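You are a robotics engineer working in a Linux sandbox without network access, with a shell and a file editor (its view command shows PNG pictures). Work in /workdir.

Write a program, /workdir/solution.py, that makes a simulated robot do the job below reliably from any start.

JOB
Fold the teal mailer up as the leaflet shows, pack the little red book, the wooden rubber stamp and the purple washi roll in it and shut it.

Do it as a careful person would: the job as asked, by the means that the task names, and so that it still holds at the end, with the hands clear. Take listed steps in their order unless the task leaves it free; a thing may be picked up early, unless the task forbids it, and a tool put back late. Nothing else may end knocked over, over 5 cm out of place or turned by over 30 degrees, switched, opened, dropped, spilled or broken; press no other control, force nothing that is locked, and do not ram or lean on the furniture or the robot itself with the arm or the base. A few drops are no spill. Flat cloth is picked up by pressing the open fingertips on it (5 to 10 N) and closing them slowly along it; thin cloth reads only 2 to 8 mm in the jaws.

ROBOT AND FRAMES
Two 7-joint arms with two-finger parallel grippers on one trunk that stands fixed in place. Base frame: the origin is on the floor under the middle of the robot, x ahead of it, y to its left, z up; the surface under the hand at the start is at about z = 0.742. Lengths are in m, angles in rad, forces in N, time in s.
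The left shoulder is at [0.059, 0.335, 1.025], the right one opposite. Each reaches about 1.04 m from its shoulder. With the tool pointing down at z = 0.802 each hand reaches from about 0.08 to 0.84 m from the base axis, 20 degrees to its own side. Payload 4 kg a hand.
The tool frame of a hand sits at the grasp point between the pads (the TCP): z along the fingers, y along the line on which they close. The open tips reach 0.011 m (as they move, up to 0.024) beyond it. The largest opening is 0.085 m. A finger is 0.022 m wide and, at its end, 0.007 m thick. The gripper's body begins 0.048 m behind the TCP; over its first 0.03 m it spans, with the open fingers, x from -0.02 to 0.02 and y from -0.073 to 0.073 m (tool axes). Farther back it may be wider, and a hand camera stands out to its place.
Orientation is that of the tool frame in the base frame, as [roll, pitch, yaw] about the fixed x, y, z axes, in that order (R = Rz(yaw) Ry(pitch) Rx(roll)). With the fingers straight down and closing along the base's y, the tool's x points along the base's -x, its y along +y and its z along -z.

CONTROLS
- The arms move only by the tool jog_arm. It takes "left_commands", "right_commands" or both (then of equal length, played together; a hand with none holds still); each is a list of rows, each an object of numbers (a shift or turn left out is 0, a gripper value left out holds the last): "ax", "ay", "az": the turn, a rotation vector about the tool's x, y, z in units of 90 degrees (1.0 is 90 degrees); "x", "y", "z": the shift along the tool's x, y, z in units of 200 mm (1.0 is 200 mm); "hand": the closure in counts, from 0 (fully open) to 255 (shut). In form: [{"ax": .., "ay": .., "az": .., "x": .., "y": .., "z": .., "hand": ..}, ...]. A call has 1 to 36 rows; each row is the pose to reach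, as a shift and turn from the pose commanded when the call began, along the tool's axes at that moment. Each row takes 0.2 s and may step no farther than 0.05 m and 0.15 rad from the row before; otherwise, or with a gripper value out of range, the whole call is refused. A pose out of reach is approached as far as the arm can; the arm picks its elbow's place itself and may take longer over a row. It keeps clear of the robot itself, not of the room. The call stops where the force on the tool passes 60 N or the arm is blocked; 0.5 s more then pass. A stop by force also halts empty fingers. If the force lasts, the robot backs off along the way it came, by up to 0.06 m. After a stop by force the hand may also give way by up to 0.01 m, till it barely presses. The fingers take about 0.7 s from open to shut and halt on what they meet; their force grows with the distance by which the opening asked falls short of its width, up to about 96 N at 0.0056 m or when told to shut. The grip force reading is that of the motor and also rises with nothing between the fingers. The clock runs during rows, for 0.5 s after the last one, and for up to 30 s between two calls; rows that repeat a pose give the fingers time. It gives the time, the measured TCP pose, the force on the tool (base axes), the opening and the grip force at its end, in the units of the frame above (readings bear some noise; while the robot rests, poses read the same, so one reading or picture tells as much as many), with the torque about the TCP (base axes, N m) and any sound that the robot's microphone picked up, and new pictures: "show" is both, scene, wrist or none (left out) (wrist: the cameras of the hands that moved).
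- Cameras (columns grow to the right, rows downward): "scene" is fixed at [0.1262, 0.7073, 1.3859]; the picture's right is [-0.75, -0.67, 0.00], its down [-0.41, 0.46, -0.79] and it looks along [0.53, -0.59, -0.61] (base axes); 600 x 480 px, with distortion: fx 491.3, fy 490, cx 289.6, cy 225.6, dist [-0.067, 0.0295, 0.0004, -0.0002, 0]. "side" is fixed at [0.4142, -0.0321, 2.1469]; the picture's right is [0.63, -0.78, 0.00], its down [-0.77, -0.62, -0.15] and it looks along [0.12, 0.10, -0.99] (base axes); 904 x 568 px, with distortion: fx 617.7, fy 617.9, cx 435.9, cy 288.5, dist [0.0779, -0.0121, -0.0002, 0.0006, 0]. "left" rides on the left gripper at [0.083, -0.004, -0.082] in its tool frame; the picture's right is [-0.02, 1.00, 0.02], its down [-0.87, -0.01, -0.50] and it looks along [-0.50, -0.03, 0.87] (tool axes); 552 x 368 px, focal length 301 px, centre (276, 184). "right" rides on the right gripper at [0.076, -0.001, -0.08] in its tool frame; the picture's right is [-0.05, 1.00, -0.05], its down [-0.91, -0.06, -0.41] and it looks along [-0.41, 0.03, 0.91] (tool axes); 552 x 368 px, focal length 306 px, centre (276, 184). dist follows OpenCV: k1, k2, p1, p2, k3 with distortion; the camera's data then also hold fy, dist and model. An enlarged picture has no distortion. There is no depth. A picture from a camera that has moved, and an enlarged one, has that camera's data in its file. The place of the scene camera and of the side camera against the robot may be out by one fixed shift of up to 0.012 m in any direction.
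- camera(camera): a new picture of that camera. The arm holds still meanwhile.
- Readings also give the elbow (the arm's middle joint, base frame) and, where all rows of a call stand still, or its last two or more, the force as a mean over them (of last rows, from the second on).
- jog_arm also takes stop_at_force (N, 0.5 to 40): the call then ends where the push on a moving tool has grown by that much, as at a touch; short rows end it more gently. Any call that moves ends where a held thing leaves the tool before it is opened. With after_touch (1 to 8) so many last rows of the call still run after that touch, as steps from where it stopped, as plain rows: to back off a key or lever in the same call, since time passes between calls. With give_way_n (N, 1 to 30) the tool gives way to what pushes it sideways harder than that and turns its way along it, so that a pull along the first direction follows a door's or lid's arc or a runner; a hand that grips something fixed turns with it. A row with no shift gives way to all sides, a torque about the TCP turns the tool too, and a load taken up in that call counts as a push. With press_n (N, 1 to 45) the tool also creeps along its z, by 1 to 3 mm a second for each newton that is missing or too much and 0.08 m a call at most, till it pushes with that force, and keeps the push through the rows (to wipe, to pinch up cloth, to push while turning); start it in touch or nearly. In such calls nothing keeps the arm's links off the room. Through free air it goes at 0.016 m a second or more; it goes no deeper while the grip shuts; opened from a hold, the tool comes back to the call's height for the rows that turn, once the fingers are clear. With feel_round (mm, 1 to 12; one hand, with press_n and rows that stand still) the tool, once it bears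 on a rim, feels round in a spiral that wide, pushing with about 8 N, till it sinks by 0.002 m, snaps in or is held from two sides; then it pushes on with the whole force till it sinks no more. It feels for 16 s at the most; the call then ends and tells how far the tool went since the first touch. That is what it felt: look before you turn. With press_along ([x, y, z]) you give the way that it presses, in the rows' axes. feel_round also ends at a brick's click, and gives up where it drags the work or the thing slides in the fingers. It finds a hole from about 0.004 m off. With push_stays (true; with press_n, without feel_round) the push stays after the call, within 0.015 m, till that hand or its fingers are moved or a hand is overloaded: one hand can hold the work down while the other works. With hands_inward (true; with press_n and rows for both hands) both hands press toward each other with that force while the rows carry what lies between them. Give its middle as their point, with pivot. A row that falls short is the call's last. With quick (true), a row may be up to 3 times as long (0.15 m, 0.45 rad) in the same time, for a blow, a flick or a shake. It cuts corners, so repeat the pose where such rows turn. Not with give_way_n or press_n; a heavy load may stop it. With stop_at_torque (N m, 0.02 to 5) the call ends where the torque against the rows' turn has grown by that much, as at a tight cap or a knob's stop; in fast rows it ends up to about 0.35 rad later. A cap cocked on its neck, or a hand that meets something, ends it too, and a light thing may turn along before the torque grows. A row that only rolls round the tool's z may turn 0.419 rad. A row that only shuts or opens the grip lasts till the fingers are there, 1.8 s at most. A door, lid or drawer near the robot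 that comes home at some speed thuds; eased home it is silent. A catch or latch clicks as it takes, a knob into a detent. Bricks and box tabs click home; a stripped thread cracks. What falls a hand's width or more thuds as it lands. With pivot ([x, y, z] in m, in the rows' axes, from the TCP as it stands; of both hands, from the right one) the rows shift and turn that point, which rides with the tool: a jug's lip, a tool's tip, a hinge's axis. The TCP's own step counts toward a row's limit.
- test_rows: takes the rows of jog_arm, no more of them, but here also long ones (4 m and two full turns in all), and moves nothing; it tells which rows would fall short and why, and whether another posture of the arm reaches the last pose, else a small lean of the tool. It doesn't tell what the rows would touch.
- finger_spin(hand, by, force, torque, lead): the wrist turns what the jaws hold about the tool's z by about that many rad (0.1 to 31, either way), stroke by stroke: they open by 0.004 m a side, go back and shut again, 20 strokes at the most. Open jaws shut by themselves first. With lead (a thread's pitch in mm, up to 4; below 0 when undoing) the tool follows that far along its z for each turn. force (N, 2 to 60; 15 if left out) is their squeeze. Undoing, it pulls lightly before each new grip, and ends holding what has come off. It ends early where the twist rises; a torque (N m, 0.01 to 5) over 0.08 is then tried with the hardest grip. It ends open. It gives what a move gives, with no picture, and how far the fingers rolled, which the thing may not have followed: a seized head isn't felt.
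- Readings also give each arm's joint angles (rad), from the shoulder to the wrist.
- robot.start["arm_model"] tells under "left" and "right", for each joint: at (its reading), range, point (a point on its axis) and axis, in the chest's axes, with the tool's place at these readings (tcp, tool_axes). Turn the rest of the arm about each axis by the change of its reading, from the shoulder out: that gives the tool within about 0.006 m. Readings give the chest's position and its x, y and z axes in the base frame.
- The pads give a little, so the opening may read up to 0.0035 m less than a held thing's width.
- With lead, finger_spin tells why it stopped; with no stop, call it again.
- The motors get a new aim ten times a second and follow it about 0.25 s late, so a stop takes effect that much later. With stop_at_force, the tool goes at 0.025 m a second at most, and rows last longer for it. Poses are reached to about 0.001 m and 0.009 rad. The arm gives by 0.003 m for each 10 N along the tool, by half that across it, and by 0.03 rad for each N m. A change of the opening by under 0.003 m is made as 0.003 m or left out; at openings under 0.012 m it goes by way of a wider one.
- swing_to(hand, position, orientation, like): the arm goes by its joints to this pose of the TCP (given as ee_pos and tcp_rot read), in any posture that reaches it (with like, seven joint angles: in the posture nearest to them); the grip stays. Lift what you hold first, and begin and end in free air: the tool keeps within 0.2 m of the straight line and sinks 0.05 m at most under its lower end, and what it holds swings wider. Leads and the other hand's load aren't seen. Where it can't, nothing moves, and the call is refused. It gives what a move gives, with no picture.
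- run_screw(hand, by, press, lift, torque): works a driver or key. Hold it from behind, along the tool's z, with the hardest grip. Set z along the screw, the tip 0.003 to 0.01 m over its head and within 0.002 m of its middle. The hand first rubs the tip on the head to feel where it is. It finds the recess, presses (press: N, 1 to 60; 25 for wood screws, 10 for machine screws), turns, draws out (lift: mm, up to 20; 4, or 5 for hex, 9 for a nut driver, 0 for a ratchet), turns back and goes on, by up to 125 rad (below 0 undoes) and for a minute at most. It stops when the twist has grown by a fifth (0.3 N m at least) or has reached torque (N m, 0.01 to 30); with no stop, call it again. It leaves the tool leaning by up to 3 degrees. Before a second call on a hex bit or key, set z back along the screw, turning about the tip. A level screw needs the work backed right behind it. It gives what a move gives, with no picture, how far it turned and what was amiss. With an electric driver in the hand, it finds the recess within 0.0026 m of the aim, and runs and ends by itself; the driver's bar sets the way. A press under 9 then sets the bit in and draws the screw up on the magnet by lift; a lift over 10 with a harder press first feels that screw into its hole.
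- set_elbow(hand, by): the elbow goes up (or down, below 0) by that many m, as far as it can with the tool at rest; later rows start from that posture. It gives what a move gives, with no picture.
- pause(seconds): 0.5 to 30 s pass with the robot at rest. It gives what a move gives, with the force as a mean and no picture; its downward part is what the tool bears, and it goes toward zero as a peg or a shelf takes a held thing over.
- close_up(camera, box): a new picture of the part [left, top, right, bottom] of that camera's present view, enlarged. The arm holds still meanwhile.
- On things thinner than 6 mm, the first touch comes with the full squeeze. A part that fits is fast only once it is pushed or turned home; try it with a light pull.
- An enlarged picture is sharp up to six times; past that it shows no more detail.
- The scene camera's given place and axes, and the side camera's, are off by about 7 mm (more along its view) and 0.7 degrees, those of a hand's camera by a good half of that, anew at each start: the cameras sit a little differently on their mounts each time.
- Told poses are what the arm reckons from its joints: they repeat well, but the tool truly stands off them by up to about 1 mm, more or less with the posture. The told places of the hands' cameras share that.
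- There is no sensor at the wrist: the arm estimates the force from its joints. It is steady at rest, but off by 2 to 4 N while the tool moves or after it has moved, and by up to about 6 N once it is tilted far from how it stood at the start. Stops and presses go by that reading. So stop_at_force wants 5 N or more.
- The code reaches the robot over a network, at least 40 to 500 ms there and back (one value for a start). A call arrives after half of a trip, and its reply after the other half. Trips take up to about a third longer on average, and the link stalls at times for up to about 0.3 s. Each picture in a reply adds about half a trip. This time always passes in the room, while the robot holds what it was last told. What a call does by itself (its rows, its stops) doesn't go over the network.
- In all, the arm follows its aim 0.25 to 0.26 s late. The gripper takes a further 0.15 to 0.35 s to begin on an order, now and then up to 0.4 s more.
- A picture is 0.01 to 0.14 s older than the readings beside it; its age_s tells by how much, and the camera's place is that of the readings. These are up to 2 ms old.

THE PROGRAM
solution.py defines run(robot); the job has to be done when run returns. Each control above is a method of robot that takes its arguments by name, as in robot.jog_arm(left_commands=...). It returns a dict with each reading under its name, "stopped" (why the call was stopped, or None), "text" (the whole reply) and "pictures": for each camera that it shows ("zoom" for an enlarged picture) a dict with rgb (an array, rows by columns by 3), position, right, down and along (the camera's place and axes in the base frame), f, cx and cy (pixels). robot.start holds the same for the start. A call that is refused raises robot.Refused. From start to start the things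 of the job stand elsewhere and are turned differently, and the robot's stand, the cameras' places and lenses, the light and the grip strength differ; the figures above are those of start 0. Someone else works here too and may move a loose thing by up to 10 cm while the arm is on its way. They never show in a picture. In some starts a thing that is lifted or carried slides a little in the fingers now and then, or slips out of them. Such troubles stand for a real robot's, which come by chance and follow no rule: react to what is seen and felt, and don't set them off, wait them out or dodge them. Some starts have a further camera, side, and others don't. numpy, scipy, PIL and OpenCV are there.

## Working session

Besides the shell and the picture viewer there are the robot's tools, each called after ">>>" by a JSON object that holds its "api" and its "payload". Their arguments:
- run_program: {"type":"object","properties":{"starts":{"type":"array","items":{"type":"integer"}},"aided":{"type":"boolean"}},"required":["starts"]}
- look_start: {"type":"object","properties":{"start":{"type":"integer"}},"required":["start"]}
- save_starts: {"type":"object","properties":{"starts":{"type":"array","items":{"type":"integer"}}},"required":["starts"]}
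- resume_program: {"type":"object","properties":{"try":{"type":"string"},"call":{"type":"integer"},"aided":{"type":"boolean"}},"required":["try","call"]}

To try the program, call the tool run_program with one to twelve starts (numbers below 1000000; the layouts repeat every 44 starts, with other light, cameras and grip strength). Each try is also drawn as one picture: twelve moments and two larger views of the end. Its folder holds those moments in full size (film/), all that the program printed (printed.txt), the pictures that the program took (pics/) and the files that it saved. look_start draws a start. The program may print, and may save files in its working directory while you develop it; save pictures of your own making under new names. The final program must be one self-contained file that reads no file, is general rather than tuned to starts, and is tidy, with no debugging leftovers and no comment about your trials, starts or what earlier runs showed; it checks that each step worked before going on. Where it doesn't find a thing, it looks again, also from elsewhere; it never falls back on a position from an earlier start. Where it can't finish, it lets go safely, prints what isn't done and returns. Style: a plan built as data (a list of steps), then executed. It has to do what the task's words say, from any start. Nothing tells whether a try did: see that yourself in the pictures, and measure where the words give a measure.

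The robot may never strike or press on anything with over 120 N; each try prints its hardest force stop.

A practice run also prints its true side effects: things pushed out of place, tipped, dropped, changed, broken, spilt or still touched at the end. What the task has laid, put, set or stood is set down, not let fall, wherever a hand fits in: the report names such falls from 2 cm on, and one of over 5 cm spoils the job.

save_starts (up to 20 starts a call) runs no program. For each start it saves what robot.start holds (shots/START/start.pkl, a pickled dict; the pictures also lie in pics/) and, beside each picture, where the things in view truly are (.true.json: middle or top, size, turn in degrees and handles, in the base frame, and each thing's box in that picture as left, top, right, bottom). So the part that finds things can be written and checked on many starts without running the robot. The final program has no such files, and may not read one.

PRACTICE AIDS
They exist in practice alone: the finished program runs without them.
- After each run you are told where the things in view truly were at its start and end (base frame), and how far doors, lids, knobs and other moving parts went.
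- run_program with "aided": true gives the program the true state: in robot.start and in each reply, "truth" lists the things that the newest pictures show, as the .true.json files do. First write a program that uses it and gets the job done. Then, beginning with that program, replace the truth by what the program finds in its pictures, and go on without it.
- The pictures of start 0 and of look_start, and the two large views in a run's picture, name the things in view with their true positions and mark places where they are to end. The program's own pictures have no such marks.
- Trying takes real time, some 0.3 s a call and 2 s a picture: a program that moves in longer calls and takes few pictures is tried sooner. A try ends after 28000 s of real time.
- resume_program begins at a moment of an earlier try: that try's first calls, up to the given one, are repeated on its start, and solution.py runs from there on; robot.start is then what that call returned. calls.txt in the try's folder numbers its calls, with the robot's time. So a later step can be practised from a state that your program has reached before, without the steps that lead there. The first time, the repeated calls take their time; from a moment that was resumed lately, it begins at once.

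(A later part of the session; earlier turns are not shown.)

```bash
cd /workdir && cat src/e_pack.py src/f_shut.py src/z_plan.py dev/harness.py
```

```text
# ---------------------------------------------------------------- packing

TRAY = 6.0
Thing = namedtuple("Thing", "middle yaw length width height")
Berth = namedtuple("Berth", "spot lean tilt")
BERTHS = {"book": Berth((4, 12), -5, 0), "stamp": Berth((-22, -24), 0, 3), "roll": Berth((28, -29), -11, 8)}


def pick(job, name):
    """Take a thing from the tray with the right hand, across its width."""
    hands, thing = job.hands, job.find(name)
    travel(job, 110, right=over(job.mailer.from_base(thing.middle)[:2], stance(70), OPEN, 110))
    job.look()
    thing = job.find(name)
    camera = 70 + wrap(thing.yaw - job.mailer.yaw - 70, 180)
    rotation = turn(Z, camera - 180) @ stance(180, (BERTHS[name].lean, 0))
    spot = job.mailer.from_base(thing.middle)[:2]

    def astride(width, height=TRAY + 3):
        return over(spot, rotation, width, height)

    wide = min(OPEN, thing.width + 18)
    travel(job, 110, right=astride(wide, 45))
    hands.go("right", astride(wide), *map(astride, spread(wide, thing.width - 2, 4)), step=12, rest=4)
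    hands.go("right", hands.shifted("right", 100 * Z), step=25)
    job.look()
    return thing


def pack(job, name):
    hands, berth = job.hands, BERTHS[name]
    thing = pick(job, name)
    down = over(berth.spot, turn(X, -berth.tilt) @ stance(180, (berth.lean, 0)), hands.asked("right").width, CARD + 3)
    above = moved(down, (min(0, -15 - berth.spot[0]), 0, 100))
    hands.go("right", moved(above, -200 * Y), above, moved(down, 70 * Z), moved(down, 8 * Z), step=25)
    hands.go("right", moved(down, -3 * Z), step=3, stop_at_force=5)
    hands.go("right", hands.shifted("right", width=thing.width + 5), rest=4)
    job.look()
    if name == "book":
        push_book_aside(job, thing)
    hands.go("right", hands.shifted("right", 60 * Z), above._replace(width=hands.asked("right").width), step=25)
    job.look()


def push_book_aside(job, book):
    """The open hand fits only in the middle of the box, so the book is slid to the left wall."""
    hands, rotation = job.hands, stance(180, (-5, 0))
    stop = tips_at((0, 105, 25), stance(12, (0, 54)))
    hands.go("left", moved(stop, (0, 60, 90)), moved(stop, 30 * Y), stop)
    behind = over((4, BERTHS["book"].spot[1] - book.width / 2 - BACKING - 3), rotation, 0, CARD + 8)
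    ahead = over((4, 13 - BACKING), rotation, 0, CARD + 8)
    hands.go("right", hands.shifted("right", 25 * Z), hands.shifted("right", 30 * Z), hands.shifted("right", 30 * Z, 0), rest=5)
    hands.go("right", moved(behind, 18 * Z), behind, ahead, moved(ahead, -8 * Y), step=8)
    hands.go("left", moved(stop, (0, 80, 60)))

# ---------------------------------------------------------------- shutting

def fold_wing(job, hand):
    """Roll a wing round with one finger and pinch it toward the lid, so that it springs back to square."""
    hands, mailer, s, name = job.hands, job.mailer, SIDE[hand], hand + " wing"
    crease = mailer.crease(name, (188, 0))
    rotation = turn(Y, 90 - mailer.bend["back"] - mailer.bend["lid"]) @ stance(90 * s, (0, 55 * s))
    back = rotation[:, 1] * np.sign(rotation[:, 1] @ crease.up)

    def roll(angle, radius=None):
        ahead = crease.ahead(angle)
        tip = crease.back_face(angle, radius or np.interp(angle, (80, 150), (48, 32))) - ahead * finger_stands_out(rotation, back, ahead)
        width = (tip - crease.point) @ crease.up + CARD / 2 + np.interp(angle, (95, 125), (14, 0)) if angle > 90 else 64
        return pad_at(tip, -crease.up, rotation, width)

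    travel_round(job, **{hand: moved(roll(-20), 70 * s * Y)})
    job.look(name)
    hands.go(hand, *map(roll, spread(-20, 100, 8)), *map(roll, spread(105, 160, 5)), step=20, rest=18)
    job.look(name)
    hands.go(hand, *map(roll, spread(150, 70, 8)), roll(40, 110))
    job.expect(name, 168)
    job.look(name)


def at_flap(mailer, hand, width, **bends):
    """Where a hand is that has the tuck flap between its fingers, from the side."""
    s, state = SIDE[hand], mailer.bent(**bends)
    along = state.crease("flap").along(state.bend["flap"])
    camera, fingers = s * Y * sin(18) - along * cos(18), -s * Y * cos(18) - along * sin(18)
    return tips_at(state.spot("flap", (288, 60 * s, CARD / 2)), np.column_stack([camera, np.cross(fingers, camera), fingers]), width)


def hold_flap(job, hand):
    """Take the lid by its tuck flap, from the other hand if that holds it."""
    hands, mailer = job.hands, job.mailer
    astride = at_flap(mailer, hand, 60)
    hands.go_freely({hand: [drawn_back(astride, 100), drawn_back(astride, 50)]})
    job.look("lid")
    hands.go(hand, *[at_flap(mailer, hand, width) for width in spread(60, 0.7, 6)], step=20, rest=4)
    if job.holder:
        leave_flap(job, 30)
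    job.holder = hand
    job.look("lid")


def leave_flap(job, width):
    hands, hand = job.hands, job.holder
    hands.go(hand, hands.shifted(hand, width=width), rest=5)
    hands.go(hand, *[drawn_back(hands.asked(hand), by) for by in (12, 24, 40, 100)])
    job.holder = None


def back_the_box(job, hand, y, z, lean):
    """Set the shut fingers against the back wall, so that the box cannot slide away."""
    s = SIDE[hand]
    backing = tips_at((72, y, z), stance(8, lean))
    job.hands.go_freely({hand: [moved(backing, (20, 200 * s - backing.tcp[1], 110)), moved(backing, (20, 140 * s - backing.tcp[1], 0)), moved(backing, 20 * X)]})
    job.look("lid")
    job.hands.go(hand, backing, step=8)


def stop_backing(job, hand):
    s, backing = SIDE[hand], job.hands.asked(hand)
    job.hands.go(hand, moved(backing, 12 * X), moved(backing, (20, 140 * s - backing.tcp[1], 0)), moved(backing, (20, 200 * s - backing.tcp[1], 110)))


def fold_flap(job):
    """Bend the flap and the lid together, so that their creases balance."""
    mailer = job.mailer
    back_the_box(job, "left", 80, 30, (3, 54))
    stages = [dict(flap=flap, lid=np.interp(flap, (0, 16, 94), (mailer.bend["lid"], mailer.bend["lid"] + 14, 16))) for flap in spread(0, 94, 4)]
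    job.hands.go("right", *[moved(at_flap(mailer, "right", 0.7, **bends), -Z) for bends in stages], rest=5)
    mailer.bend.update(stages[-1])
    job.look("lid")
    stop_backing(job, "left")
    job.check("flap", 75, 105)


def astride_ridge(mailer, lid, flap, slack=0):
    """Where the left hand is that has one fingertip on the tuck flap and one on the lid."""
    state, lean = mailer.bent(lid=lid, flap=flap), np.interp(lid, (36, 65), (12, -11))
    rotation, on_flap = stance(90, (lean, 0)), state.spot("flap", (283, -20, 0))
    inward = state.crease("lid").ahead(lid)
    width = (state.spot("lid", (186, 0, 0)) - on_flap) @ inward / (rotation[:, 1] @ inward)
    return pad_at(on_flap, X, rotation, width + slack)


def tuck_flap_in(job):
    """The left hand lowers the lid and squeezes the flap in behind the front wall; the right backs the box."""
    hands, mailer = job.hands, job.mailer
    astride = astride_ridge(mailer, mailer.bend["lid"], mailer.bend["flap"], 8)
    hands.go_freely({"left": [moved(astride, (0, 190, 50)), moved(astride, 50 * Z), moved(astride, 15 * Z)]})
    hands.go("left", astride, step=5)
    leave_flap(job, 10)
    job.look("lid")
    back_the_box(job, "right", -30, 50, (17, -40))
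    stages = [(lid, np.interp(lid, (mailer.bend["lid"], 42), (mailer.bend["flap"], 113))) for lid in spread(mailer.bend["lid"], 65, 1.5)]
    hands.go("left", *[astride_ridge(mailer, lid, flap, np.interp(lid, (16, 40), (8, 0))) for lid, flap in stages if lid < 53])
    job.look("lid", "flap")
    hands.go("left", *[astride_ridge(mailer, lid, flap) for lid, flap in stages if lid >= 53])
    mailer.bend.update(lid=65, flap=107)
    job.check("flap", 98, 120)


def press_lid_home(job):
    hands, mailer = job.hands, job.mailer

    def on_lid(lid, width=78):
        rotation = stance(90, (np.interp(lid, (65, 85), (-11, 0)), 0))
        return pad_at(mailer.bent(lid=lid).spot("lid", (186, -20, 0)), -X, rotation, width)

    hands.go("left", *[on_lid(66, width) for width in spread(hands.asked("left").width, 78, 4)], rest=2)
    hands.go("left", *map(on_lid, spread(66, 90, 2)))
    stop_backing(job, "right")
    mailer.bend.update(lid=90, flap=90)
    job.look("lid")
    above = over((-40, 0), stance(90), 0, 100)
    hands.go("left", hands.shifted("left", 30 * Z), above, rest=4)
    job.look("lid")
    hands.go("left", moved(above, -35 * Z), step=5, rest=10)
    job.look("lid")
    hands.go("left", above, moved(above, (0, 100, 100)), step=15)
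    job.check("lid", 85, 95)

# ---------------------------------------------------------------- the plan

class Job:
    def __init__(self, robot):
        self.robot = robot
        self.mailer = Mailer()
        self.hands = Hands(robot, self.mailer)
        self.holder = None

    def expect(self, name, furthest):
        self.mailer.bend[name] = 0.6 * (furthest - 15)

    def check(self, name, least, most):
        self.look(name)
        if not least <= self.mailer.bend[name] <= most:
            raise Failed(f"the {name} panel stands at {self.mailer.bend[name]:.0f} degrees")


def survey(job):
    job.look()
    job.tray = np.mean([job.robot.T[n]["centre"] for n in ("little red book", "wooden rubber stamp", "purple washi roll") if n in job.robot.T], axis=0) * 1000
    stand_ready(job)


Step = namedtuple("Step", "what action arguments", defaults=[()])

PLAN = [
    Step("find the blank", survey),
    Step("turn the blank to face the robot", square_up),
    Step("raise the front wall", raise_front),
    Step("raise the back wall", raise_back),
    Step("raise the back wall", overfold_back),
    Step("take hold of the front wall", hold_front_wall, ["right"]),
    Step("draw the mailer out", slide_mailer, [500, 230, 10, 365]),
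    Step("fold the left ears in", fold_ears, ["left"]),
    Step("change hands", hold_front_wall, ["left"]),
    Step("fold the right ears in", fold_ears, ["right"]),
    Step("set the back wall upright", square_back_wall, ["right"]),
    Step("raise the right outer wall", raise_side, ["right"]),
    Step("roll the right inner wall in", roll_side, ["right"]),
    Step("change hands", hold_front_wall, ["right"]),
    Step("raise the left outer wall", raise_side, ["left"]),
    Step("roll the left inner wall in", roll_side, ["left"]),
    Step("draw the box to the tray", slide_mailer, [490, 200, 0, 270]),
    Step("let go of the front wall", leave_front_wall),
    Step("pack the book", pack, ["book"]),
    Step("pack the stamp", pack, ["stamp"]),
    Step("pack the washi roll", pack, ["roll"]),
    Step("take hold of the lid", hold_flap, ["left"]),
    Step("fold the right wing in", fold_wing, ["right"]),
    Step("change hands", hold_flap, ["right"]),
    Step("fold the left wing in", fold_wing, ["left"]),
    Step("fold the tuck flap in", fold_flap),
    Step("tuck the flap in", tuck_flap_in),
    Step("press the lid home", press_lid_home),
]

# ================= dev harness
import pickle, base64, inspect, traceback, time
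np.set_printoptions(precision=1, suppress=True, linewidth=200)
LOG = None; SHOWN={}
def log(*a):
    if LOG: print(*a, file=LOG, flush=True)
    else: print(*a)
def short(n): return ''.join(w[0] for w in n.split()) if ' ' in n else n
TRUE = {'front':'front wall','back':'back wall','lid':'lid','flap':'tuck flap'}
for s_ in SIDE:
    TRUE.update({s_+' front ear':s_+' front ear',s_+' back ear':s_+' back ear',s_+' outer':s_+' outer wall',s_+' top':s_+' wall top',s_+' inner':s_+' inner wall',s_+' wing':s_+' lid wing'})
def fmt(v,p=1): return '('+' '.join(f'{x:.{p}f}' for x in v)+')'
class Spy:
    def __init__(s, robot, calls=0):
        s.robot=robot; s.calls=calls; s.start=robot.start; s.Refused=robot.Refused; s.job=None; s.T={}; s.note(robot.start)
    def note(s,r):
        for t in r.get('truth') or []: s.T[t['name'].replace('teal mailer ','')]=t
    def __getattr__(s,name):
        def call(**kw):
            r=getattr(s.robot,name)(**kw); s.calls+=1
            if name not in ('camera','close_up'): s.T={}
            s.note(r)
            if 'left_ee_pos' in r and s.job:
                H=s.job.hands; old=H.reading; H.reading=r; out=[]
                who=[f for f in inspect.stack(0)[1:6] if f.function not in ('go','go_together','call','send','swing')][0]
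                for h in SIDE:
                    if h+'_commands' in kw or kw.get('hand')==h:
                        e=''
                        if h+'_commands' in kw:
                            c=kw[h+'_commands'][-1]; a=H.aim[h]; p=a.tcp+a.rotation@np.array([c['x'],c['y'],c['z']])*200
                            e=' e'+fmt((H.read_pose(h).tcp-p)@s.job.mailer.axes)
                        out.append(f"{h[0].upper()}{fmt(H.tips(h))}{e} F{fmt(H.force(h),0)} w{H.width(h):.1f}"+(f" g{r[h+'_gripper_force']:.0f}" if r[h+'_gripper_force']>2 and H.width(h)>.5 else '')+(' T'+fmt(np.array(r[h+'_wrist_torque'])@s.job.mailer.axes) if np.linalg.norm(r[h+'_wrist_torque'])>.9 else '')+(' J'+fmt(r[h+'_joint angles']) if r['stopped'] or 'approached as' in r['text'] else ''))
                    elif np.linalg.norm(H.force(h))>7: out.append(f"{h[0]}F{fmt(H.force(h),0)}")
                H.reading=old
                log(f"{s.calls} {r['clock']:.0f}s {who.function}",*out)
                for l in r['text'].split('\n'):
                    if not l.startswith(('clock','left_','right_','chest')) and 'joints allow' not in l: log('   !',l[:200].split('; the commanded')[0])
            return r
        return call
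def true_pose(T,m):
    ref={'back wall':(59,0),'front wall':(-59,0),'left outer wall':(0,98.2),'right outer wall':(0,-98.2)}
    pairs=[(v,np.array(T[n]['pivot'][:2])*1000) for n,v in ref.items() if n in T]
    if 'teal mailer' not in T: return None
    c=np.array(T['teal mailer']['centre'][:2])*1000; y=T['teal mailer']['yaw']+90; pairs.append(((0,0),c))
    def res(p): return np.r_[np.concatenate([p[:2]+turn(Z,p[2])[:2,:2]@v-w for v,w in pairs]),wrap(p[2]-y)]
    return least_squares(res,[*c,wrap(y)]).x
def pixel(pic,P):
    d=np.asarray(P,float)/1000-np.array(pic['position']); z=d@np.array(pic['along'])
    return np.array([pic['cx']+pic['f']*(d@np.array(pic['right']))/z,pic['cy']+pic['f']*(d@np.array(pic['down']))/z]),z
def snap(job,cam='scene',at=(20,0,70),half=190):
    pic=job.fixed[cam]; (u,v),d=pixel(pic,job.mailer.to_base(at)); r=half/1000*pic['f']/d; H,W=pic['shape']
    job.robot.close_up(camera=cam,box=[int(max(0,u-r*W/H)),int(max(0,v-r)),int(min(W,u+r*W/H)),int(min(H,v+r))])
class TruthJob(Job):
    def look(job,*names,at=(20,0,70),half=190):
        R=job.robot; m=job.mailer; first=not m.origin.any()
        if not first:
            snap(job,at=at,half=half)
            for h in SIDE: R.camera(camera=h)
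            for n in names:
                if n in TRUE and TRUE[n] not in R.T: snap(job,at=m.spot(n,[*PANELS[n].outline.mean(0),0]),half=45)
        T=R.T; p=true_pose(T,m)
        if first: m.origin[2]=(sum(T['teal mailer']['foot_top_z'])+T['teal mailer']['centre'][2])/3*1000-1.5
        d=m.from_base([*p[:2],0])[:2]; dy=p[2]-m.yaw; m.origin[:2]=p[:2]; m.yaw=p[2]
        for n,t in TRUE.items():
            if t in T: m.bend[n]=T[t]['now']
        log(f"{R.calls}   LOOK moved{fmt([*d,dy])} z{T['teal mailer']['centre'][2]*1000-m.origin[2]-1.5:.0f} tilt {T['teal mailer']['tilt']}",' '.join(f"{short(n)}={m.bend[n]:.0f}{'' if t in T else '?'}" for n,t in TRUE.items() if abs(m.bend[n]-SHOWN.get(n,0))>1.5 and not SHOWN.update({n:m.bend[n]})),*[k+fmt([*m.from_base(np.array(T[n]['centre'])*1000),wrap(T[n]['yaw']-m.yaw,180)],0) for k,n in NAMES.items() if n in T and np.linalg.norm(np.array(T[n]['centre'])-SHOWN.get(k,0))>.0015 and not SHOWN.update({k:T[n]['centre']})])
        pickle.dump(dict(T=T,origin=m.origin,yaw=m.yaw,bend=m.bend,names=names,poses={h:tuple(job.hands.read_pose(h)) for h in SIDE}),open(f'look_{R.calls:03d}.pkl','wb'))
    def find(job,name):
        R=job.robot; n=NAMES[name]
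        if n not in R.T: R.camera(camera='scene')
        t=R.T[n]; sz=np.array(t['size'])*1000; log('NOTE',t)
        return Thing(np.array(t['centre'])*1000,t['yaw'] if name!='roll' else 110,*sz)
NAMES={'book':'little red book','stamp':'wooden rubber stamp','roll':'purple washi roll'}
class DryJob(Job):
    def find(job,name): return Thing(np.array([{'book':690,'stamp':500,'roll':330}[name],-150,755.]),{'book':25,'stamp':195,'roll':110}[name],*{'book':(80,60,16),'stamp':(48,42,17),'roll':(52,52,16)}[name])
    def look(job,*a,**k): pass
    def check(job,*a,**k): pass
DRY_SKIP=('survey','square_up')
def dump_state(job):
    H=job.hands
    return dict(calls=job.robot.calls,mailer=job.mailer.__dict__,aim={h:tuple(p) for h,p in H.aim.items()},reading={k:v for k,v in H.reading.items() if k not in('pictures','truth')},
        extra={k:v for k,v in job.__dict__.items() if k not in ('robot','mailer','hands','eyes')})
def run(robot):
    global LOG
    LOG=open('log.txt','w'); st=pickle.loads(base64.b64decode(DEV_STATE)) if DEV_STATE else None
    spy=Spy(robot,st['calls'] if st else 0)
    if st: spy.start={**st['reading'],'pictures':{}}
    job=TruthJob(spy); spy.job=job
    if st:
        job.mailer.__dict__.update(st['mailer']); job.hands.aim={h:Pose(*p) for h,p in st['aim'].items()}; job.__dict__.update(st['extra'])
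    else: job.fixed={c:{**{k:v for k,v in p.items() if k!='rgb'},'shape':p['rgb'].shape[:2]} for c,p in robot.start['pictures'].items()}
    try:
        for i in range(DEV_FIRST,len(PLAN)+1):
            pickle.dump(dump_state(job),open(f'state_{i:02d}.pkl','wb'))
            if i>DEV_LAST or i==len(PLAN): break
            log(f'== {i} {PLAN[i].what}'); PLAN[i].action(job,*PLAN[i].arguments)
    except Exception: log(traceback.format_exc()[-900:]); print('EXC')
```

```bash
cd /workdir && cat src/d_fold.py; cat dev/b2 dev/s dev/at
```

```text
# ---------------------------------------------------------------- ways of handling card

def moved(pose, by):
    return pose._replace(tcp=pose.tcp + by)


def drawn_back(pose, by):
    return moved(pose, -by * pose.rotation[:, 2])


def travel(job, height=130, **goals):
    """Up, across and down to a pose, with one hand or both."""
    paths = {}
    for hand, goal in goals.items():
        now = job.hands.asked(hand)
        paths[hand] = [pose._replace(tcp=pose.tcp + Z * max(0, height - tips_of(pose)[2])) for pose in (now, goal)] + [goal]
    job.hands.go_freely(paths)


def travel_round(job, **goals):
    """Up, out to the hand's own side where it has room to turn, and in and down to a pose."""
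    paths = {}
    for hand, goal in goals.items():
        raised = [pose._replace(tcp=pose.tcp + Z * max(0, 100 - tips_of(pose)[2])) for pose in (job.hands.asked(hand), goal)]
        aside = [pose._replace(tcp=pose.tcp + SIDE[hand] * Y * max(0, 230 - SIDE[hand] * (pose.tcp - 60 * pose.rotation[:, 2])[1])) for pose in raised]
        paths[hand] = [raised[0], *aside, raised[1], goal]
    job.hands.go_freely(paths)


def over(spot, rotation, width, height):
    """The pose with the lowest edge of the fingertips at this height over a spot."""
    lowest = HALF_FINGER * abs(rotation[2, 0]) + (width / 2 + TIP) * abs(rotation[2, 1])
    return tips_at((*spot, height + lowest), rotation, width)


def press(job, hand, force):
    """Lower a hand that is in touch, or nearly, till it bears down with this force."""
    for _ in range(5):
        missing = force - job.hands.force(hand)[2]
        if missing < 4:
            return
        job.hands.go(hand, job.hands.shifted(hand, -Z * min(8, 0.5 * missing)), step=4)


def hold_down(job, hand, force=25):
    """Press the fingertips, which stand a little over the card, down on it."""
    pose = job.hands.asked(hand)
    job.hands.go(hand, over(tips_of(pose)[:2], pose.rotation, pose.width, CARD - 0.4 * force), step=5)
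    press(job, hand, force)


def let_go(job, hand, height=15):
    hands = job.hands
    sunk = hands.tips(hand)[2] - tips_of(hands.asked(hand))[2]
    hands.go(hand, hands.shifted(hand, Z * (sunk + height)), step=12)


def pad_at(point, toward, rotation, width):
    """The pose that puts the end of the pad which faces this way at the point."""
    across = rotation[:, 1] * np.sign(rotation[:, 1] @ toward)
    return tips_at(point + across * width / 2, rotation, width)


class Edge(namedtuple("Edge", "panel spot inward rotation width")):
    """Where a pad takes a flat panel by a cut edge, and how the hand stands for it."""

    def pad(self, point):
        return pad_at(point, self.inward, self.rotation, self.width)

    def beside(self, gap, height):
        return self.pad(np.append(self.spot, height) - self.inward * gap)


def lift_by_edge(job, hand, edge, push, angle):
    """Press a pad against a cut edge, raise the panel by it and let it sink back as far as it will."""
    hands, inward = job.hands, edge.inward
    hands.go(hand, edge.beside(6, -0.8), edge.beside(3, -0.8), step=5)
    free, depth = hands.force(hand), -3.0
    for _ in range(8):
        missing = push - (free - hands.force(hand)) @ inward
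        if missing < 1:
            break
        depth += np.clip(0.9 * missing, 2, 7)
        hands.go(hand, edge.beside(-depth, -0.8), step=3)
    given = depth + (hands.tips(hand) - tips_of(hands.asked(hand))) @ inward
    crease = job.mailer.crease(edge.panel, edge.spot)
    crease = crease._replace(point=crease.point + inward * given)
    contact = np.append(edge.spot, -0.5) + inward * depth
    way = [(0, a) for a in spread(1, angle, 3)] + [(5, angle - 7), (15, angle - 17), (30, angle - 27)]
    hands.go(hand, *[edge.pad(crease.carry(contact - inward * away, a)) for away, a in way], step=15)
    job.expect(edge.panel, angle - 5)


def against(crease, angle, radius, rotation):
    """The pose in which the shut fingertips bear on a panel's back."""
    ahead = crease.ahead(angle)
    stand_out = max(finger_stands_out(rotation, s * rotation[:, 1], ahead) for s in (1, -1))
    return tips_at(crease.back_face(angle, radius) - ahead * stand_out, rotation)


def behind_edge(crease, angle, radius, overlap):
    """Where a pad's end is that overlaps a rising panel's edge, and bears on its back once it is past upright."""
    if angle < 90:
        return crease.back_face(angle, radius) - overlap * Z
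    return crease.back_face(angle, radius - overlap)


def crease_down(job, hand, pose_at, angle, last):
    """Press a wall over, slowly as the card yields, and keep it there till its crease has set."""
    hands = job.hands
    for _ in range(16):
        if np.linalg.norm(hands.force(hand)) < 32:
            angle = min(angle + 5, last)
        hands.go(hand, pose_at(angle), step=1.5, rest=2)
        if angle == last:
            break
    hands.go(hand, pose_at(angle), rest=25)


def hold_front_wall(job, hand):
    """Take the mailer by its front wall, from the other hand if that holds it."""
    hands, other, s = job.hands, OTHER[hand], SIDE[hand]

    def astride(width):
        return tips_at((-59.7, 42 * s, 45), stance(90 * s, (-1, 25 * s)), width)

    ready = moved(astride(44), -8 * X if job.mailer.bend["front"] < 86 else 0)
    if job.holder:
        travel_round(job, **{hand: ready})
    else:
        hands.go(hand, moved(ready, (-70, 120 * s, 90)), moved(ready, (-40, 0, 60)), moved(ready, 40 * Z), ready)
    hands.go(hand, *map(astride, spread(40, 0.7, 5)), rest=4)
    if job.holder:
        hands.go(other, hands.shifted(other, width=30), rest=4)
    hands.go(hand, hands.shifted(hand, -4 * Z))
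    job.holder = hand
    job.look()


def leave_front_wall(job):
    hands, hand = job.hands, job.holder
    hands.go(hand, hands.shifted(hand, 3 * Z), hands.shifted(hand, 3 * Z, 30), rest=4)
    hands.go(hand, hands.shifted(hand, 45 * Z), hands.shifted(hand, (-70, 0, 70)), hands.shifted(hand, (-70, 170 * SIDE[hand], 90)))
    job.holder = None


# ---------------------------------------------------------------- the folds

FACING = 20
USUAL_JOINTS = (-0.3, 0.5, -0.8, 1.5, 0.4, 1.4, 2.5)


def stand_ready(job):
    """Bring an arm that starts in an odd posture to the usual one."""
    hands = job.hands
    for hand in SIDE:
        if np.abs(np.subtract(hands.reading[hand + "_joint angles"], USUAL_JOINTS)).max() > 1.4:
            hands.swing(hand, hands.asked(hand)._replace(rotation=stance(0)), USUAL_JOINTS[:6] + (-0.5,))


def square_up(job):
    """Push the flat blank by two corners till it faces the robot, within easy reach and clear of the tray."""
    hands, mailer = job.hands, job.mailer
    x, y, z = mailer.origin
    goal = np.array([max(425, min(x - 22, job.tray[0] - 75)), max(np.clip(y, 230, 270), job.tray[1] + 355), z])
    for _ in range(3):
        start, yaw = mailer.origin.copy(), mailer.yaw
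        if abs(FACING - yaw) < 3 and np.all(np.abs(goal - start) < (12, 20, 99)):
            return
        stages = [Mailer(start + (goal - start) * part, yaw + (FACING - yaw) * part) for part in spread(0, 1, 0.1)]
        ready, paths = {}, {}
        for hand, s in SIDE.items():
            inward = X * np.sign(stages[5].from_base(stages[6].to_base((0, 158 * s, 0)))[0])
            rotation = stance(0, 20 * inward[:2])
            pushing = over((-72 * inward[0], 159 * s), rotation, 0, 0.3)
            ready[hand] = pushing._replace(tcp=pushing.tcp + (-6 * inward[0], 5 * s, 14.7))
            path = [ready[hand]._replace(tcp=ready[hand].tcp - 14.7 * Z)]
            path += [Pose(mailer.from_base(stage.to_base(pushing.tcp)), turn(Z, stage.yaw - yaw) @ rotation, 0) for stage in stages]
            paths[hand] = path + [path[-1]._replace(tcp=path[-1].tcp + 5 * (s * Y - inward) + up * Z) for up in (0, 50)]
        travel(job, 60, **ready)
        hands.go_together(paths, step=12)
        job.look()
    raise Failed("the blank would not turn")


def raise_front(job):
    hands, mailer = job.hands, job.mailer
    edge = Edge("front", (-132, -30), X, stance(-90, (-7, 0)), 45)
    travel(job, 60, left=over((38, 12), stance(90, (0, 32)), 0, 10), right=edge.beside(8, 15))
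    hold_down(job, "left", 30)
    job.look("front")
    lift_by_edge(job, "right", edge, 9, 65)
    job.check("front", 12, 70)
    crease, start = mailer.crease("front", edge.spot), mailer.bend["front"]

    def push(angle, away=0):
        part = np.interp(angle, (40, 100), (0, 1))
        tip = behind_edge(crease, angle, 70, 12) - X * away - Y * 12 * part
        return pad_at(tip, X, stance(-90, (-7, -17 * part)), edge.width)

    hands.go("right", push(start, 14), push(start, 3), *[push(a) for a in spread(start, 150, 6)], step=20)
    crease_down(job, "right", push, 150, 175)
    job.look("front")
    hands.go("right", *[push(a) for a in spread(165, 65, 10)])
    job.expect("front", 163)
    job.check("front", 75, 105)


def raise_back(job):
    hands, mailer = job.hands, job.mailer
    inward = np.array([-cos(19), -sin(19), 0])
    edge = Edge("back", (234.5, 103), inward, stance(109, -7 * inward[:2]), 45)
    let_go(job, "left")
    travel(job, 100, right=over((-15, 5), stance(180, (-10, -15)), 0, 10), left=edge.beside(8, 15))
    hold_down(job, "right")
    job.look("back")
    lift_by_edge(job, "left", edge, 6, 56)
    job.check("back", 5, 60)
    crease, start = mailer.crease("back", edge.spot), mailer.bend["back"] + 0.6 * mailer.bend["lid"]

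    def push(angle, away=0, up=0):
        part = np.interp(angle, (25, 70), (0, 1))
        tip = behind_edge(crease, angle, 172, 14) + (away, 0, up)
        return pad_at(tip, inward, stance(109 - 19 * part, (7, 2 + 23 * part)), edge.width)

    hands.go("left", push(start, 16), push(start, 4), *[push(a) for a in spread(start, 98, 4)], step=20, rest=12)
    job.look("back")
    hands.go("left", *[push(a) for a in spread(90, 56, 8)], push(56, 25, 30))
    job.expect("back", 88)
    job.check("back", 30, 70)


def overfold_back(job):
    hands, mailer = job.hands, job.mailer
    crease, start = mailer.crease("back", (0, 10)), mailer.bend["back"] + 0.7 * mailer.bend["lid"]

    def leaning(angle):
        return stance(90, (np.interp(angle, (40, 100, 130, 160), (-5, 20, 20, 0)), 10))

    def by_flap(angle, away=(0, 0, 0)):
        return tips_at(behind_edge(crease, angle, 251, 18) + BACKING * X + away, leaning(angle))

    def on_back(angle, radius):
        return against(crease, angle, radius, leaning(angle))

    let_go(job, "right")
    travel(job, 100, right=over((0, -172), stance(-90, (0, -30)), 70, 10), left=by_flap(start, (30, 110, -50)))
    hold_down(job, "right")
    job.look("back")
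    hands.go("left", by_flap(start, (30, 0, 0)), *[by_flap(a) for a in spread(start, 90, 6)],
             *[on_back(a, 233) for a in spread(96, 126, 6)], on_back(128, 140), on_back(128, 60))
    crease_down(job, "left", lambda angle: on_back(angle, 60), 135, 180)
    job.look("back")
    hands.go("left", *[on_back(a, 60) for a in spread(165, 125, 10)], on_back(120, 140), *[on_back(a, 233) for a in spread(116, 68, 8)])
    job.expect("back", 163)
    mailer.bend["lid"] = -10
    let_go(job, "right")
    job.check("back", 75, 108)


def slide_mailer(job, x, y, yaw, from_tray):
    """Slide the mailer by its front wall to where both arms have room at its sides."""
    hands, mailer = job.hands, job.mailer
    held = hands.asked(job.holder)
    hands.go(job.holder, moved(held, 4 * Z))
    mailer.origin[:2], mailer.yaw = (x, max(y, job.tray[1] + from_tray)), yaw
    hands.go(job.holder, moved(held, 4 * Z), moved(held, 4 * Z), held, step=12)
    job.look()


def at_ear(hand, wall, angle, radius=44):
    """The pose in which the side of the shut fingers bears on an ear, low down."""
    s, outward = SIDE[hand], PANELS[wall].out
    crease = Crease(59 * outward + 95 * s * Y + 27 * Z, s * Y, -outward)
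    lean = np.interp(angle, (0, 120), (-12, -10) if wall == "back" else (14, 5))
    return against(crease, angle, radius, stance(12 * s, (lean, 54 * s)))


def fold_ear(job, hand, wall):
    """Sweep an ear round till it lies against its wall, so that it springs back to square."""
    hands, name = job.hands, f"{hand} {wall} ear"
    way = [(0, 85), (-34, 88), (-50, 68), (-40, 50), *[(a, np.interp(a, (-30, 120), (47, 40))) for a in spread(-30, 176, 8)]]
    hands.go(hand, *[at_ear(hand, wall, *place) for place in way], step=20, rest=18)
    job.look(name)
    way = [*[(a, 40) for a in spread(166, 76, 10)], (30, 90)]
    hands.go(hand, *[at_ear(hand, wall, *place) for place in way])
    job.expect(name, 163)
    job.check(name, 80, 112)


def fold_ears(job, hand):
    outside = at_ear(hand, "back", 15, 100)
    travel_round(job, **{hand: outside})
    job.look()
    if job.mailer.bend["back"] > 85:
        inside = [tips_at((x, 84 * SIDE[hand], 42), outside.rotation) for x in (15, 54, 30)]
        job.hands.go(hand, *inside, outside, step=20)
        job.mailer.bend["back"] = 83
        job.look()
    fold_ear(job, hand, "back")
    fold_ear(job, hand, "front")


def square_back_wall(job, hand):
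    """Folding its ears leaves the back wall leaning out: push it upright again by a wing of the lid."""
    s = SIDE[hand]

    def push(angle):
        return pad_at(job.mailer.bent(back=angle).spot(hand + " wing", (208, 132 * s, 0)), -X, stance(90 * s, (0, 35 * s)), 45)

    travel_round(job, **{hand: moved(push(68), 60 * s * Y)})
    job.look("back")
    job.hands.go(hand, *[push(a) for a in spread(68, 89, 3)], rest=2)
    job.hands.go(hand, push(82), moved(push(82), 60 * s * Y))
    job.mailer.bend["back"] = 89
    job.look("back")


def behind_side_wall(mailer, hand, angle):
    """The pose in which the back of the inner finger bears on the free edge of a rising side wall."""
    s = SIDE[hand]
    rotation = stance(0, (0, s * np.interp(angle, (45, 75), (38, 20))))
    edge = mailer.crease(hand + " outer", (-20, 0)).back_face(angle, 153)
    overlap = np.interp(angle, (40, 80), (25, 18))
    tip = edge + overlap * rotation[:, 2] - s * BACKING * rotation[:, 1]
    return pad_at(tip, s * Y, rotation, np.interp(angle, (25, 70), (0, 75)))


def raise_side(job, hand):
    """Tip the mailer by its front wall, so that a finger gets under the side wall, and swing the wall up."""
    hands, mailer, s = job.hands, job.mailer, SIDE[hand]
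    held, far_edge = hands.asked(job.holder), Crease(-98.2 * s * Y, s * Y, Z)
    level, tipped = (Pose(far_edge.carry(held.tcp + 4 * Z, a), turn(X, s * a) @ held.rotation, held.width) for a in (0, 7))
    under = behind_side_wall(mailer, hand, 12.5)
    beside = moved(under, 25 * s * Y)
    travel_round(job, **{hand: moved(beside, 25 * Z)})
    job.look(hand + " outer")
    hands.go_together({job.holder: [level, tipped], hand: [moved(beside, 25 * Z), beside, beside, under]}, step=8)
    hands.go(job.holder, level, held, step=4)
    hands.go(hand, *[behind_side_wall(mailer, hand, a) for a in spread(15, 90, 4)])
    mailer.bend.update({hand + " outer": 80, hand + " top": 15})
    job.check(hand + " outer", 65, 95)


def roll_side(job, hand):
    """Bend the inner wall over with one finger, pinch it to the outer wall and press its tabs home."""
    hands, mailer, s = job.hands, job.mailer, SIDE[hand]

    def roll(angle):
        inner = Crease(np.array([-20, s * np.interp(angle, (0, 120), (98.2, 91.6)), np.interp(angle, (60, 140), (79, 75.5))]), Z, -s * Y)
        lean = np.interp(angle, (90, 150), (20, -7))
        rotation = stance(0, (np.interp(angle, (0, 80), (0, -8)), lean * s))
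        ahead = inner.ahead(angle)
        tip = inner.back_face(angle, 61) - ahead * finger_stands_out(rotation, s * rotation[:, 1], ahead)
        return pad_at(tip, s * Y, rotation, (100 - s * tip[1]) / cos(lean) - 37 * sin(min(lean, 0)) if angle > 80 else 75)

    pinch = tips_at((-20, 97 * s, 21), stance(0, (-8, -7 * s)), 10)
    guide = pad_at((-10, 92.5 * s, 19), s * Y, stance(0, (-20, 0)), 13.5)
    home = hands.clicks + 2
    hands.go(hand, *map(roll, spread(10, 90, 8)), *map(roll, spread(94, 144, 4)), step=20)
    for force in (22, 32, 42):
        hands.go(hand, *map(roll, spread(147, 180, 3)), pinch, rest=5)
        job.look(hand + " inner")
        hands.go(hand, pinch._replace(width=guide.width), rest=3)
        hands.go(hand, guide, moved(guide, -12 * Z), step=2)
        press(job, hand, force)
        job.look(hand + " inner")
        hands.go(hand, guide, guide._replace(width=35), rest=4)
        if hands.clicks >= home:
            break
    else:
        raise Failed(f"the tabs of the {hand} wall did not click home")
    hands.go(hand, hands.shifted(hand, 70 * Z), tips_at((-40, 240 * s, 120), stance(0, (0, 15 * s))), step=25)
    mailer.bend.update({f"{hand} {part}": 90 for part in ("outer", "top", "inner", "front ear", "back ear")})
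    job.look(hand + " inner")
#!/usr/bin/env python3
# dev/b2 [last] | dev/b2 RUN first [last]
import sys,glob,base64,pickle,py_compile,os
os.chdir('/workdir'); a=sys.argv[1:]; state=''; first=0; last=99
if len(a)==1: last=int(a[0])
if len(a)>=2:
    r=a[0].split(':'); d=glob.glob(f'runs/{int(r[0]):03d}_start'+(r[1] if len(r)>1 else '*'))[0]; first=int(a[1]); last=int(a[2]) if len(a)>2 else 99
    raw=open(glob.glob(f'{d}/**/state_{first:02d}.pkl',recursive=True)[0],'rb').read(); state=base64.b64encode(raw).decode()
    print('resume',os.path.basename(d),'call',pickle.loads(raw)['calls'])
s='\n'.join(open(f).read().rstrip('\n')+'\n' for f in sorted(glob.glob('src/*.py')))
open('solution.py','w').write(s+f'\nDEV_STATE={state!r}\nDEV_FIRST={first}\nDEV_LAST={last}\n'+open('dev/harness.py').read()); py_compile.compile('solution.py',doraise=True)
#!/bin/bash
# dev/s RUN START first [last] : log of these steps
d=$(ls -d /workdir/runs/$(printf %03d $1)_start$2); echo "# $d" | sed 's/.workdir.runs.//'
awk -v a=$3 -v b=${4:-$3} '/^== /{p=($2>=a && $2<=b)} p' $d/log.txt | sed 's/ z-\?0 tilt 0//; s/   LOOK moved/ LOOK/; s/\([ (]\)-0\([ )]\)/\10\2/g' | cut -c1-170
#!/usr/bin/env python3
# dev/at RUN:START:CALL[:cam,cam] ... [cols w] : pictures of the look that ended at this call -> /tmp/a.png
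import sys,glob,os,re,subprocess
fs=[]; opt=[a for a in sys.argv[1:] if ':' not in a] or ['3','520']
for a in sys.argv[1:]:
    if ':' not in a: continue
    p=a.split(':'); d=f'/workdir/runs/{int(p[0]):03d}_start{p[1]}'; c=int(p[2]); cams=p[3].split(',') if len(p)>3 else None
    calls=[l for l in open(d+'/calls.txt') if re.match(r'\s*\d+',l)]
    ispic=[('camera' in l or 'close_up' in l) for l in calls]; n=sum(ispic[:c]); k=0
    while ispic[c-1-k]: k+=1
    pics=[f for f in sorted(glob.glob(d+'/pics/*.png')) if not os.path.basename(f).startswith('000')]
    fs+=[f for f in pics[n-k:n] if not cams or any(x in os.path.basename(f) for x in cams)]
print(*[os.path.basename(f) for f in fs]); subprocess.run(['/workdir/dev/mont.py',*opt,*fs])
```

```bash
cd /workdir && dev/s 31 2 16 27 | cut -c1-220
```

```text
# 031_start2
== 16 draw the box to the tray
226 413s slide_mailer R(-60.3 -43.1 46.0) e(0.3 0.2 1.0) F(0 1 2) w2.7 g26
227 416s slide_mailer R(-59.7 -42.6 45.2) e(0.9 0.6 4.2) F(0 0 8) w2.7 g26
230 LOOK(0.0 -0.9 -0.0) z1 tilt 1 
== 17 let go of the front wall
231 420s leave_front_wall R(-60.6 -42.6 44.7) e(-0.0 0.2 0.2) F(1 1 0) w29.9
232 423s leave_front_wall R(-130.2 -213.8 134.7) e(0.4 -1.0 0.2) F(0 2 0) w29.9
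== 18 pack the book
NOTE {'name': 'little red book', 'centre': [0.657, -0.078, 0.754], 'size': [0.071, 0.052, 0.015], 'yaw': -87.0, 'tilt': 0, 'foot_top_z': [0.746, 0.762]}
233 428s go_freely R(167.4 -277.7 109.9) e(0.4 0.4 -0.2) F(-1 0 1) w85.2
236 LOOK(-1.0 -1.0 0.0) 
NOTE {'name': 'little red book', 'centre': [0.657, -0.078, 0.754], 'size': [0.071, 0.052, 0.015], 'yaw': -87.0, 'tilt': 0, 'foot_top_z': [0.746, 0.762]}
237 432s go_freely R(168.3 -276.7 45.5) e(0.3 0.4 -0.4) F(0 1 -2) w70.0
238 435s pick R(168.4 -277.4 10.7) e(0.4 -0.3 0.3) F(0 1 -1) w52.0 g18
239 437s pick R(168.0 -277.2 110.7) e(-0.0 -0.1 0.3) F(0 1 0) w52.0 g17
242 LOOK(0.0 0.0 0.0)  book(167 -246 114 -88)
243 444s pack R(4.3 12.1 14.8) e(0.3 0.1 -0.5) F(1 1 0) w51.7 g18
244 445s pack R(4.4 12.3 8.9) e(0.5 0.3 4.6) F(0 2 1) w51.7 g17 J(0.8 1.2 -0.3 0.8 0.4 1.2 2.1)
   ! stopped in row 4 (right hand): the force on the tool changed by as much as was asked
245 448s pack R(4.1 12.0 9.9) e(-0.2 -0.3 0.0) F(0 2 1) w56.8
248 LOOK(-4.8 0.5 -0.3)  book(-21 11 10 0)
249 452s push_book_aside L(-0.5 104.0 25.3) e(-0.4 -1.0 0.3) F(-3 -5 1) w0.0
250 456s push_book_aside R(8.7 11.1 35.3) e(-0.8 -0.8 -0.1) F(2 1 -1) w0.0
251 459s push_book_aside R(3.2 -6.9 12.3) e(-0.9 0.0 0.3) F(-1 2 1) w0.0
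252 461s push_book_aside L(-0.8 184.7 85.4) e(-0.7 -0.3 0.4) F(-2 -5 -1) w0.0
253 463s pack R(-15.6 11.2 103.9) e(-1.1 -0.8 0.0) F(2 1 -1) w0.0
256 LOOK(-0.3 0.8 0.1)  book(-20 25 10 1)
== 19 pack the stamp
NOTE {'name': 'wooden rubber stamp', 'centre': [0.58, -0.057, 0.755], 'size': [0.048, 0.042, 0.017], 'yaw': -4.0, 'tilt': 0, 'foot_top_z': [0.746, 0.763]}
257 468s go_freely R(97.3 -257.6 110.3) e(0.3 -0.5 0.2) F(0 1 1) w85.2
260 LOOK(17.5 -13.4 9.3)  book(-20 28 10 1)
NOTE {'name': 'wooden rubber stamp', 'centre': [0.58, -0.057, 0.755], 'size': [0.048, 0.042, 0.017], 'yaw': -4.0, 'tilt': 0, 'foot_top_z': [0.746, 0.763]}
261 473s go_freely R(39.9 -253.4 44.8) e(0.6 -0.1 -0.2) F(1 2 0) w60.0
262 477s pick R(39.9 -253.7 9.4) e(0.6 -0.3 0.1) F(0 0 0) w42.0 g18
263 478s pick R(39.1 -253.3 109.2) e(-0.2 0.0 -0.1) F(-1 2 0) w42.0 g18
266 LOOK(0.0 0.0 0.0)  stamp(38 -253 114 -13)
267 488s pack R(-21.9 -24.9 57.0) e(-0.0 -0.9 0.0) F(1 0 -1) w42.0 g17
268 489s pack R(-21.2 -23.5 19.0) e(0.7 0.4 3.4) F(0 -1 5) w42.0 g17
269 490s pack R(-21.1 -23.8 18.9) e(0.7 0.1 14.3) F(0 -2 0) w42.0 g18 J(0.7 1.1 -0.4 0.9 0.4 1.2 2.2)
   ! stopped in row 3 (right hand): the force on the tool changed by as much as was asked
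270 493s pack R(-22.5 -24.5 19.9) e(-1.3 -0.6 0.1) F(1 -1 0) w47.3
273 LOOK(0.5 0.9 -0.2)  stamp(-22 -26 11 0)
274 496s pack R(-22.6 -23.8 109.1) e(-0.6 0.2 0.6) F(1 1 0) w47.3
277 LOOK(0.0 0.0 0.0) 
== 20 pack the washi roll
NOTE {'name': 'purple washi roll', 'centre': [0.468, -0.072, 0.755], 'size': [0.051, 0.051, 0.017], 'yaw': 87.0, 'tilt': 0, 'foot_top_z': [0.746, 0.763]}
278 501s go_freely R(-74.7 -252.2 111.8) e(-1.2 -0.4 1.7) F(1 0 -1) w85.2
279 502s go_freely R(-73.6 -252.3 109.7) F(0 -1 0) w85.2
282 LOOK(-0.0 0.0 0.2) 
NOTE {'name': 'purple washi roll', 'centre': [0.468, -0.072, 0.755], 'size': [0.051, 0.051, 0.017], 'yaw': 87.0, 'tilt': 0, 'foot_top_z': [0.746, 0.763]}
283 506s go_freely R(-73.9 -251.3 47.2) e(0.3 0.2 0.1) F(1 0 -2) w69.2
284 510s pick R(-73.5 -250.7 14.8) e(0.8 0.8 3.4) F(2 1 5) w50.3 g17
285 511s pick R(-74.1 -251.5 112.1) e(0.2 -0.1 0.7) F(1 0 -1) w50.3 g30
288 LOOK(0.0 0.0 0.0)  roll(-73 -252 111 79)
289 518s pack R(28.5 -28.5 21.6) e(0.5 0.4 1.0) F(0 0 0) w50.3 g30
290 520s pack R(28.0 -29.1 14.6) e(0.1 -0.1 5.0) F(0 -1 0) w50.3 g30 J(0.8 1.2 -0.4 0.9 0.6 1.2 2.1)
   ! stopped in row 4 (right hand): the force on the tool changed by as much as was asked
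291 522s pack R(27.7 -28.7 15.9) e(-0.1 0.2 0.1) F(-1 0 -1) w56.4
294 LOOK(0.3 0.2 -0.0)  roll(28 -30 11 -22)
295 526s pack R(-15.9 -29.2 113.1) e(-0.6 -0.4 -0.7) F(2 -1 -2) w56.4
298 LOOK(0.0 0.0 0.0) 
== 21 take hold of the lid
299 531s go_freely L(94.8 106.9 242.5) e(-1.3 -0.8 0.5) F(-4 -5 -1) w60.4
302 LOOK(0.0 0.0 0.0) 
303 538s hold_flap L(91.8 59.2 227.0) e(-1.3 -0.7 0.2) F(-4 -6 -1) w2.7 g26
306 LOOK(-0.3 0.0 0.0) 
== 22 fold the right wing in
307 548s go_freely lF(-4 -6 0) R(103.7 -204.2 113.6) e(-0.9 -0.2 -0.1) F(0 1 0) w62.4
308 550s go_freely lF(-4 -6 0) R(133.3 -196.7 115.5) e(-0.6 -0.6 0.0) F(-1 1 0) w62.4
311 LOOK(0.4 0.7 -0.2) 
312 560s fold_wing R(64.1 -58.7 131.1) e(-0.8 -0.5 0.5) F(-1 -1 3) w15.1
313 563s fold_wing R(64.2 -58.8 130.8) e(-0.7 -0.6 0.2) F(-1 0 3) w15.1
316 LOOK(-0.6 0.1 -0.1) rw=159 book(-21 28 10 0)
317 569s fold_wing lF(-4 -6 0) R(41.4 -177.2 135.0) e(-0.2 1.0 -0.6) F(1 1 2) w63.9
320 LOOK(0.6 -0.1 0.1) rw=94
== 23 change hands
321 573s go_freely lF(-4 -6 0) R(93.8 -107.7 242.0) e(-0.7 -0.2 -0.3) F(1 2 1) w60.0
324 LOOK(-0.0 -0.0 -0.1) 
325 580s hold_flap lF(-5 -6 0) R(90.6 -60.4 227.5) e(-0.6 -0.5 0.3) F(3 0 0) w2.7 g26
326 582s leave_flap L(90.5 59.1 227.6) e(-2.2 -1.0 0.6) F(-4 -6 -1) w29.9
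327 585s leave_flap L(97.9 153.8 257.9) e(-0.9 -1.4 0.7) F(-3 -6 -1) w29.9
330 LOOK(0.8 0.0 -0.2) 
== 24 fold the left wing in
331 589s go_freely L(131.6 196.0 117.4) e(-1.1 -0.4 0.4) F(-4 -4 0) w63.9
334 LOOK(1.2 -0.3 0.2)  book(-22 28 10 0)
335 599s fold_wing L(61.5 57.9 131.8) e(-2.1 -0.3 1.2) F(-3 -4 -1) w16.0
336 602s fold_wing L(61.5 57.9 131.8) e(-2.1 -0.3 1.2) F(-3 -4 -1) w16.0
339 LOOK(-3.2 -1.5 0.0) lw=158 book(-21 27 10 1) stamp(-23 -26 11 0)
340 608s fold_wing L(38.7 177.8 135.8) e(-1.4 -0.5 0.5) F(-4 -5 0) w63.9
343 LOOK(0.0 1.1 0.4) lw=93 roll(27 -30 11 -22)
== 25 fold the tuck flap in
344 614s go_freely L(91.1 79.5 30.8) e(-0.8 -0.5 0.8) F(-4 -5 0) w0.0
347 LOOK(0.4 -0.1 -0.3) 
348 617s back_the_box L(70.7 79.5 30.7) e(-1.3 -0.5 0.7) F(-2 -5 0) w0.0
349 624s fold_flap R(-12.5 -60.2 170.5) e(-1.3 -0.3 0.7) F(0 0 4) w2.7 g26
352 LOOK(-1.0 -0.3 0.1) lid=14 flap=95 book(-22 27 10 0) stamp(-25 -26 11 0)
353 627s stop_backing L(92.1 180.2 140.8) e(-1.1 -0.2 0.9) F(-2 -6 -1) w0.0
356 LOOK(0.2 0.2 0.1) 
== 26 tuck the flap in
357 633s go_freely L(16.0 -20.0 185.6) e(-2.6 -0.1 1.4) F(-1 -1 1) w50.8
358 634s go_freely L(18.4 -19.8 183.8) F(-1 -2 0) w50.8
359 636s tuck_flap_in L(18.8 -20.4 168.7) e(0.2 -0.3 -0.5) F(-1 -1 0) w50.8
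360 638s leave_flap R(-11.1 -59.9 170.0) e(-0.5 -0.3 0.2) F(-1 1 3) w10.0
361 641s leave_flap R(-40.7 -154.6 159.0) e(-0.7 0.0 -0.3) F(-1 2 1) w10.0
364 LOOK(3.5 -3.6 1.0) flap=90 book(-22 27 10 0) stamp(-24 -26 11 0) roll(27 -30 11 -22)
365 647s go_freely R(92.5 -30.7 50.0) e(0.5 -0.7 0.0) F(1 1 2) w0.0
368 LOOK(0.0 0.0 0.0) 
369 650s back_the_box R(71.6 -30.9 49.3) e(-0.4 -0.8 -0.7) F(2 0 -1) w0.0
370 656s tuck_flap_in L(-13.6 -20.2 113.4) e(1.1 -0.1 3.9) F(-2 0 7) w58.0 g5
373 LOOK(2.1 -2.8 0.2) lid=49 flap=109 book(-22 27 10 0) stamp(-25 -26 11 1) roll(27 -31 11 -21)
374 660s tuck_flap_in L(-19.6 -19.9 92.7) e(-0.7 0.1 1.6) F(-3 2 5) w63.2 g3
377 LOOK(0.5 -2.6 0.2) lid=64 book(-21 27 10 -1) stamp(-24 -26 11 0) roll(27 -30 11 -22)
== 27 press the lid home
378 664s press_lid_home L(-28.9 -20.0 91.9) e(0.8 0.0 1.6) F(0 1 4) w79.2
379 668s press_lid_home L(-33.7 -20.7 78.8) e(1.4 -0.7 3.0) F(1 0 8) w80.1 g3
380 670s stop_backing lF(1 0 7) R(89.0 -185.4 160.3) e(-0.4 -0.8 0.3) F(0 2 0) w0.0
383 LOOK(-2.6 -2.3 0.2) lid=84 flap=96 book(-21 27 10 0) stamp(-24 -26 11 0) roll(27 -31 11 -22)
384 673s press_lid_home L(-40.1 0.4 100.3) e(-0.2 0.4 0.3) F(-1 0 -1) w0.0
387 LOOK(0.1 -0.1 0.1) 
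388 679s press_lid_home L(-35.0 0.4 83.7) e(4.6 0.5 18.7) F(-3 6 35) w0.0
391 LOOK(0.0 0.0 0.0) back=87 lid=88 flap=91
392 684s press_lid_home L(-39.9 100.6 200.9) e(-0.0 0.6 0.9) F(-1 0 -0) w0.0
395 LOOK(-1.2 0.6 0.1) lid=85
Traceback (most recent call last):
  File "solution.py", line 1023, in run
    log(f'== {i} {PLAN[i].what}'); PLAN[i].action(job,*PLAN[i].arguments)
                                   ~~~~~~~~~~~~~~^^^^^^^^^^^^^^^^^^^^^^^^
  File "solution.py", line 864, in press_lid_home
    job.check("lid", 85, 95)
    ~~~~~~~~~^^^^^^^^^^^^^^^
  File "solution.py", line 882, in check
    raise Failed(f"the {name} panel stands at {self.mailer.bend[name]:.0f} degrees")
<run_path>.Failed: the lid panel stands at 85 degrees
```

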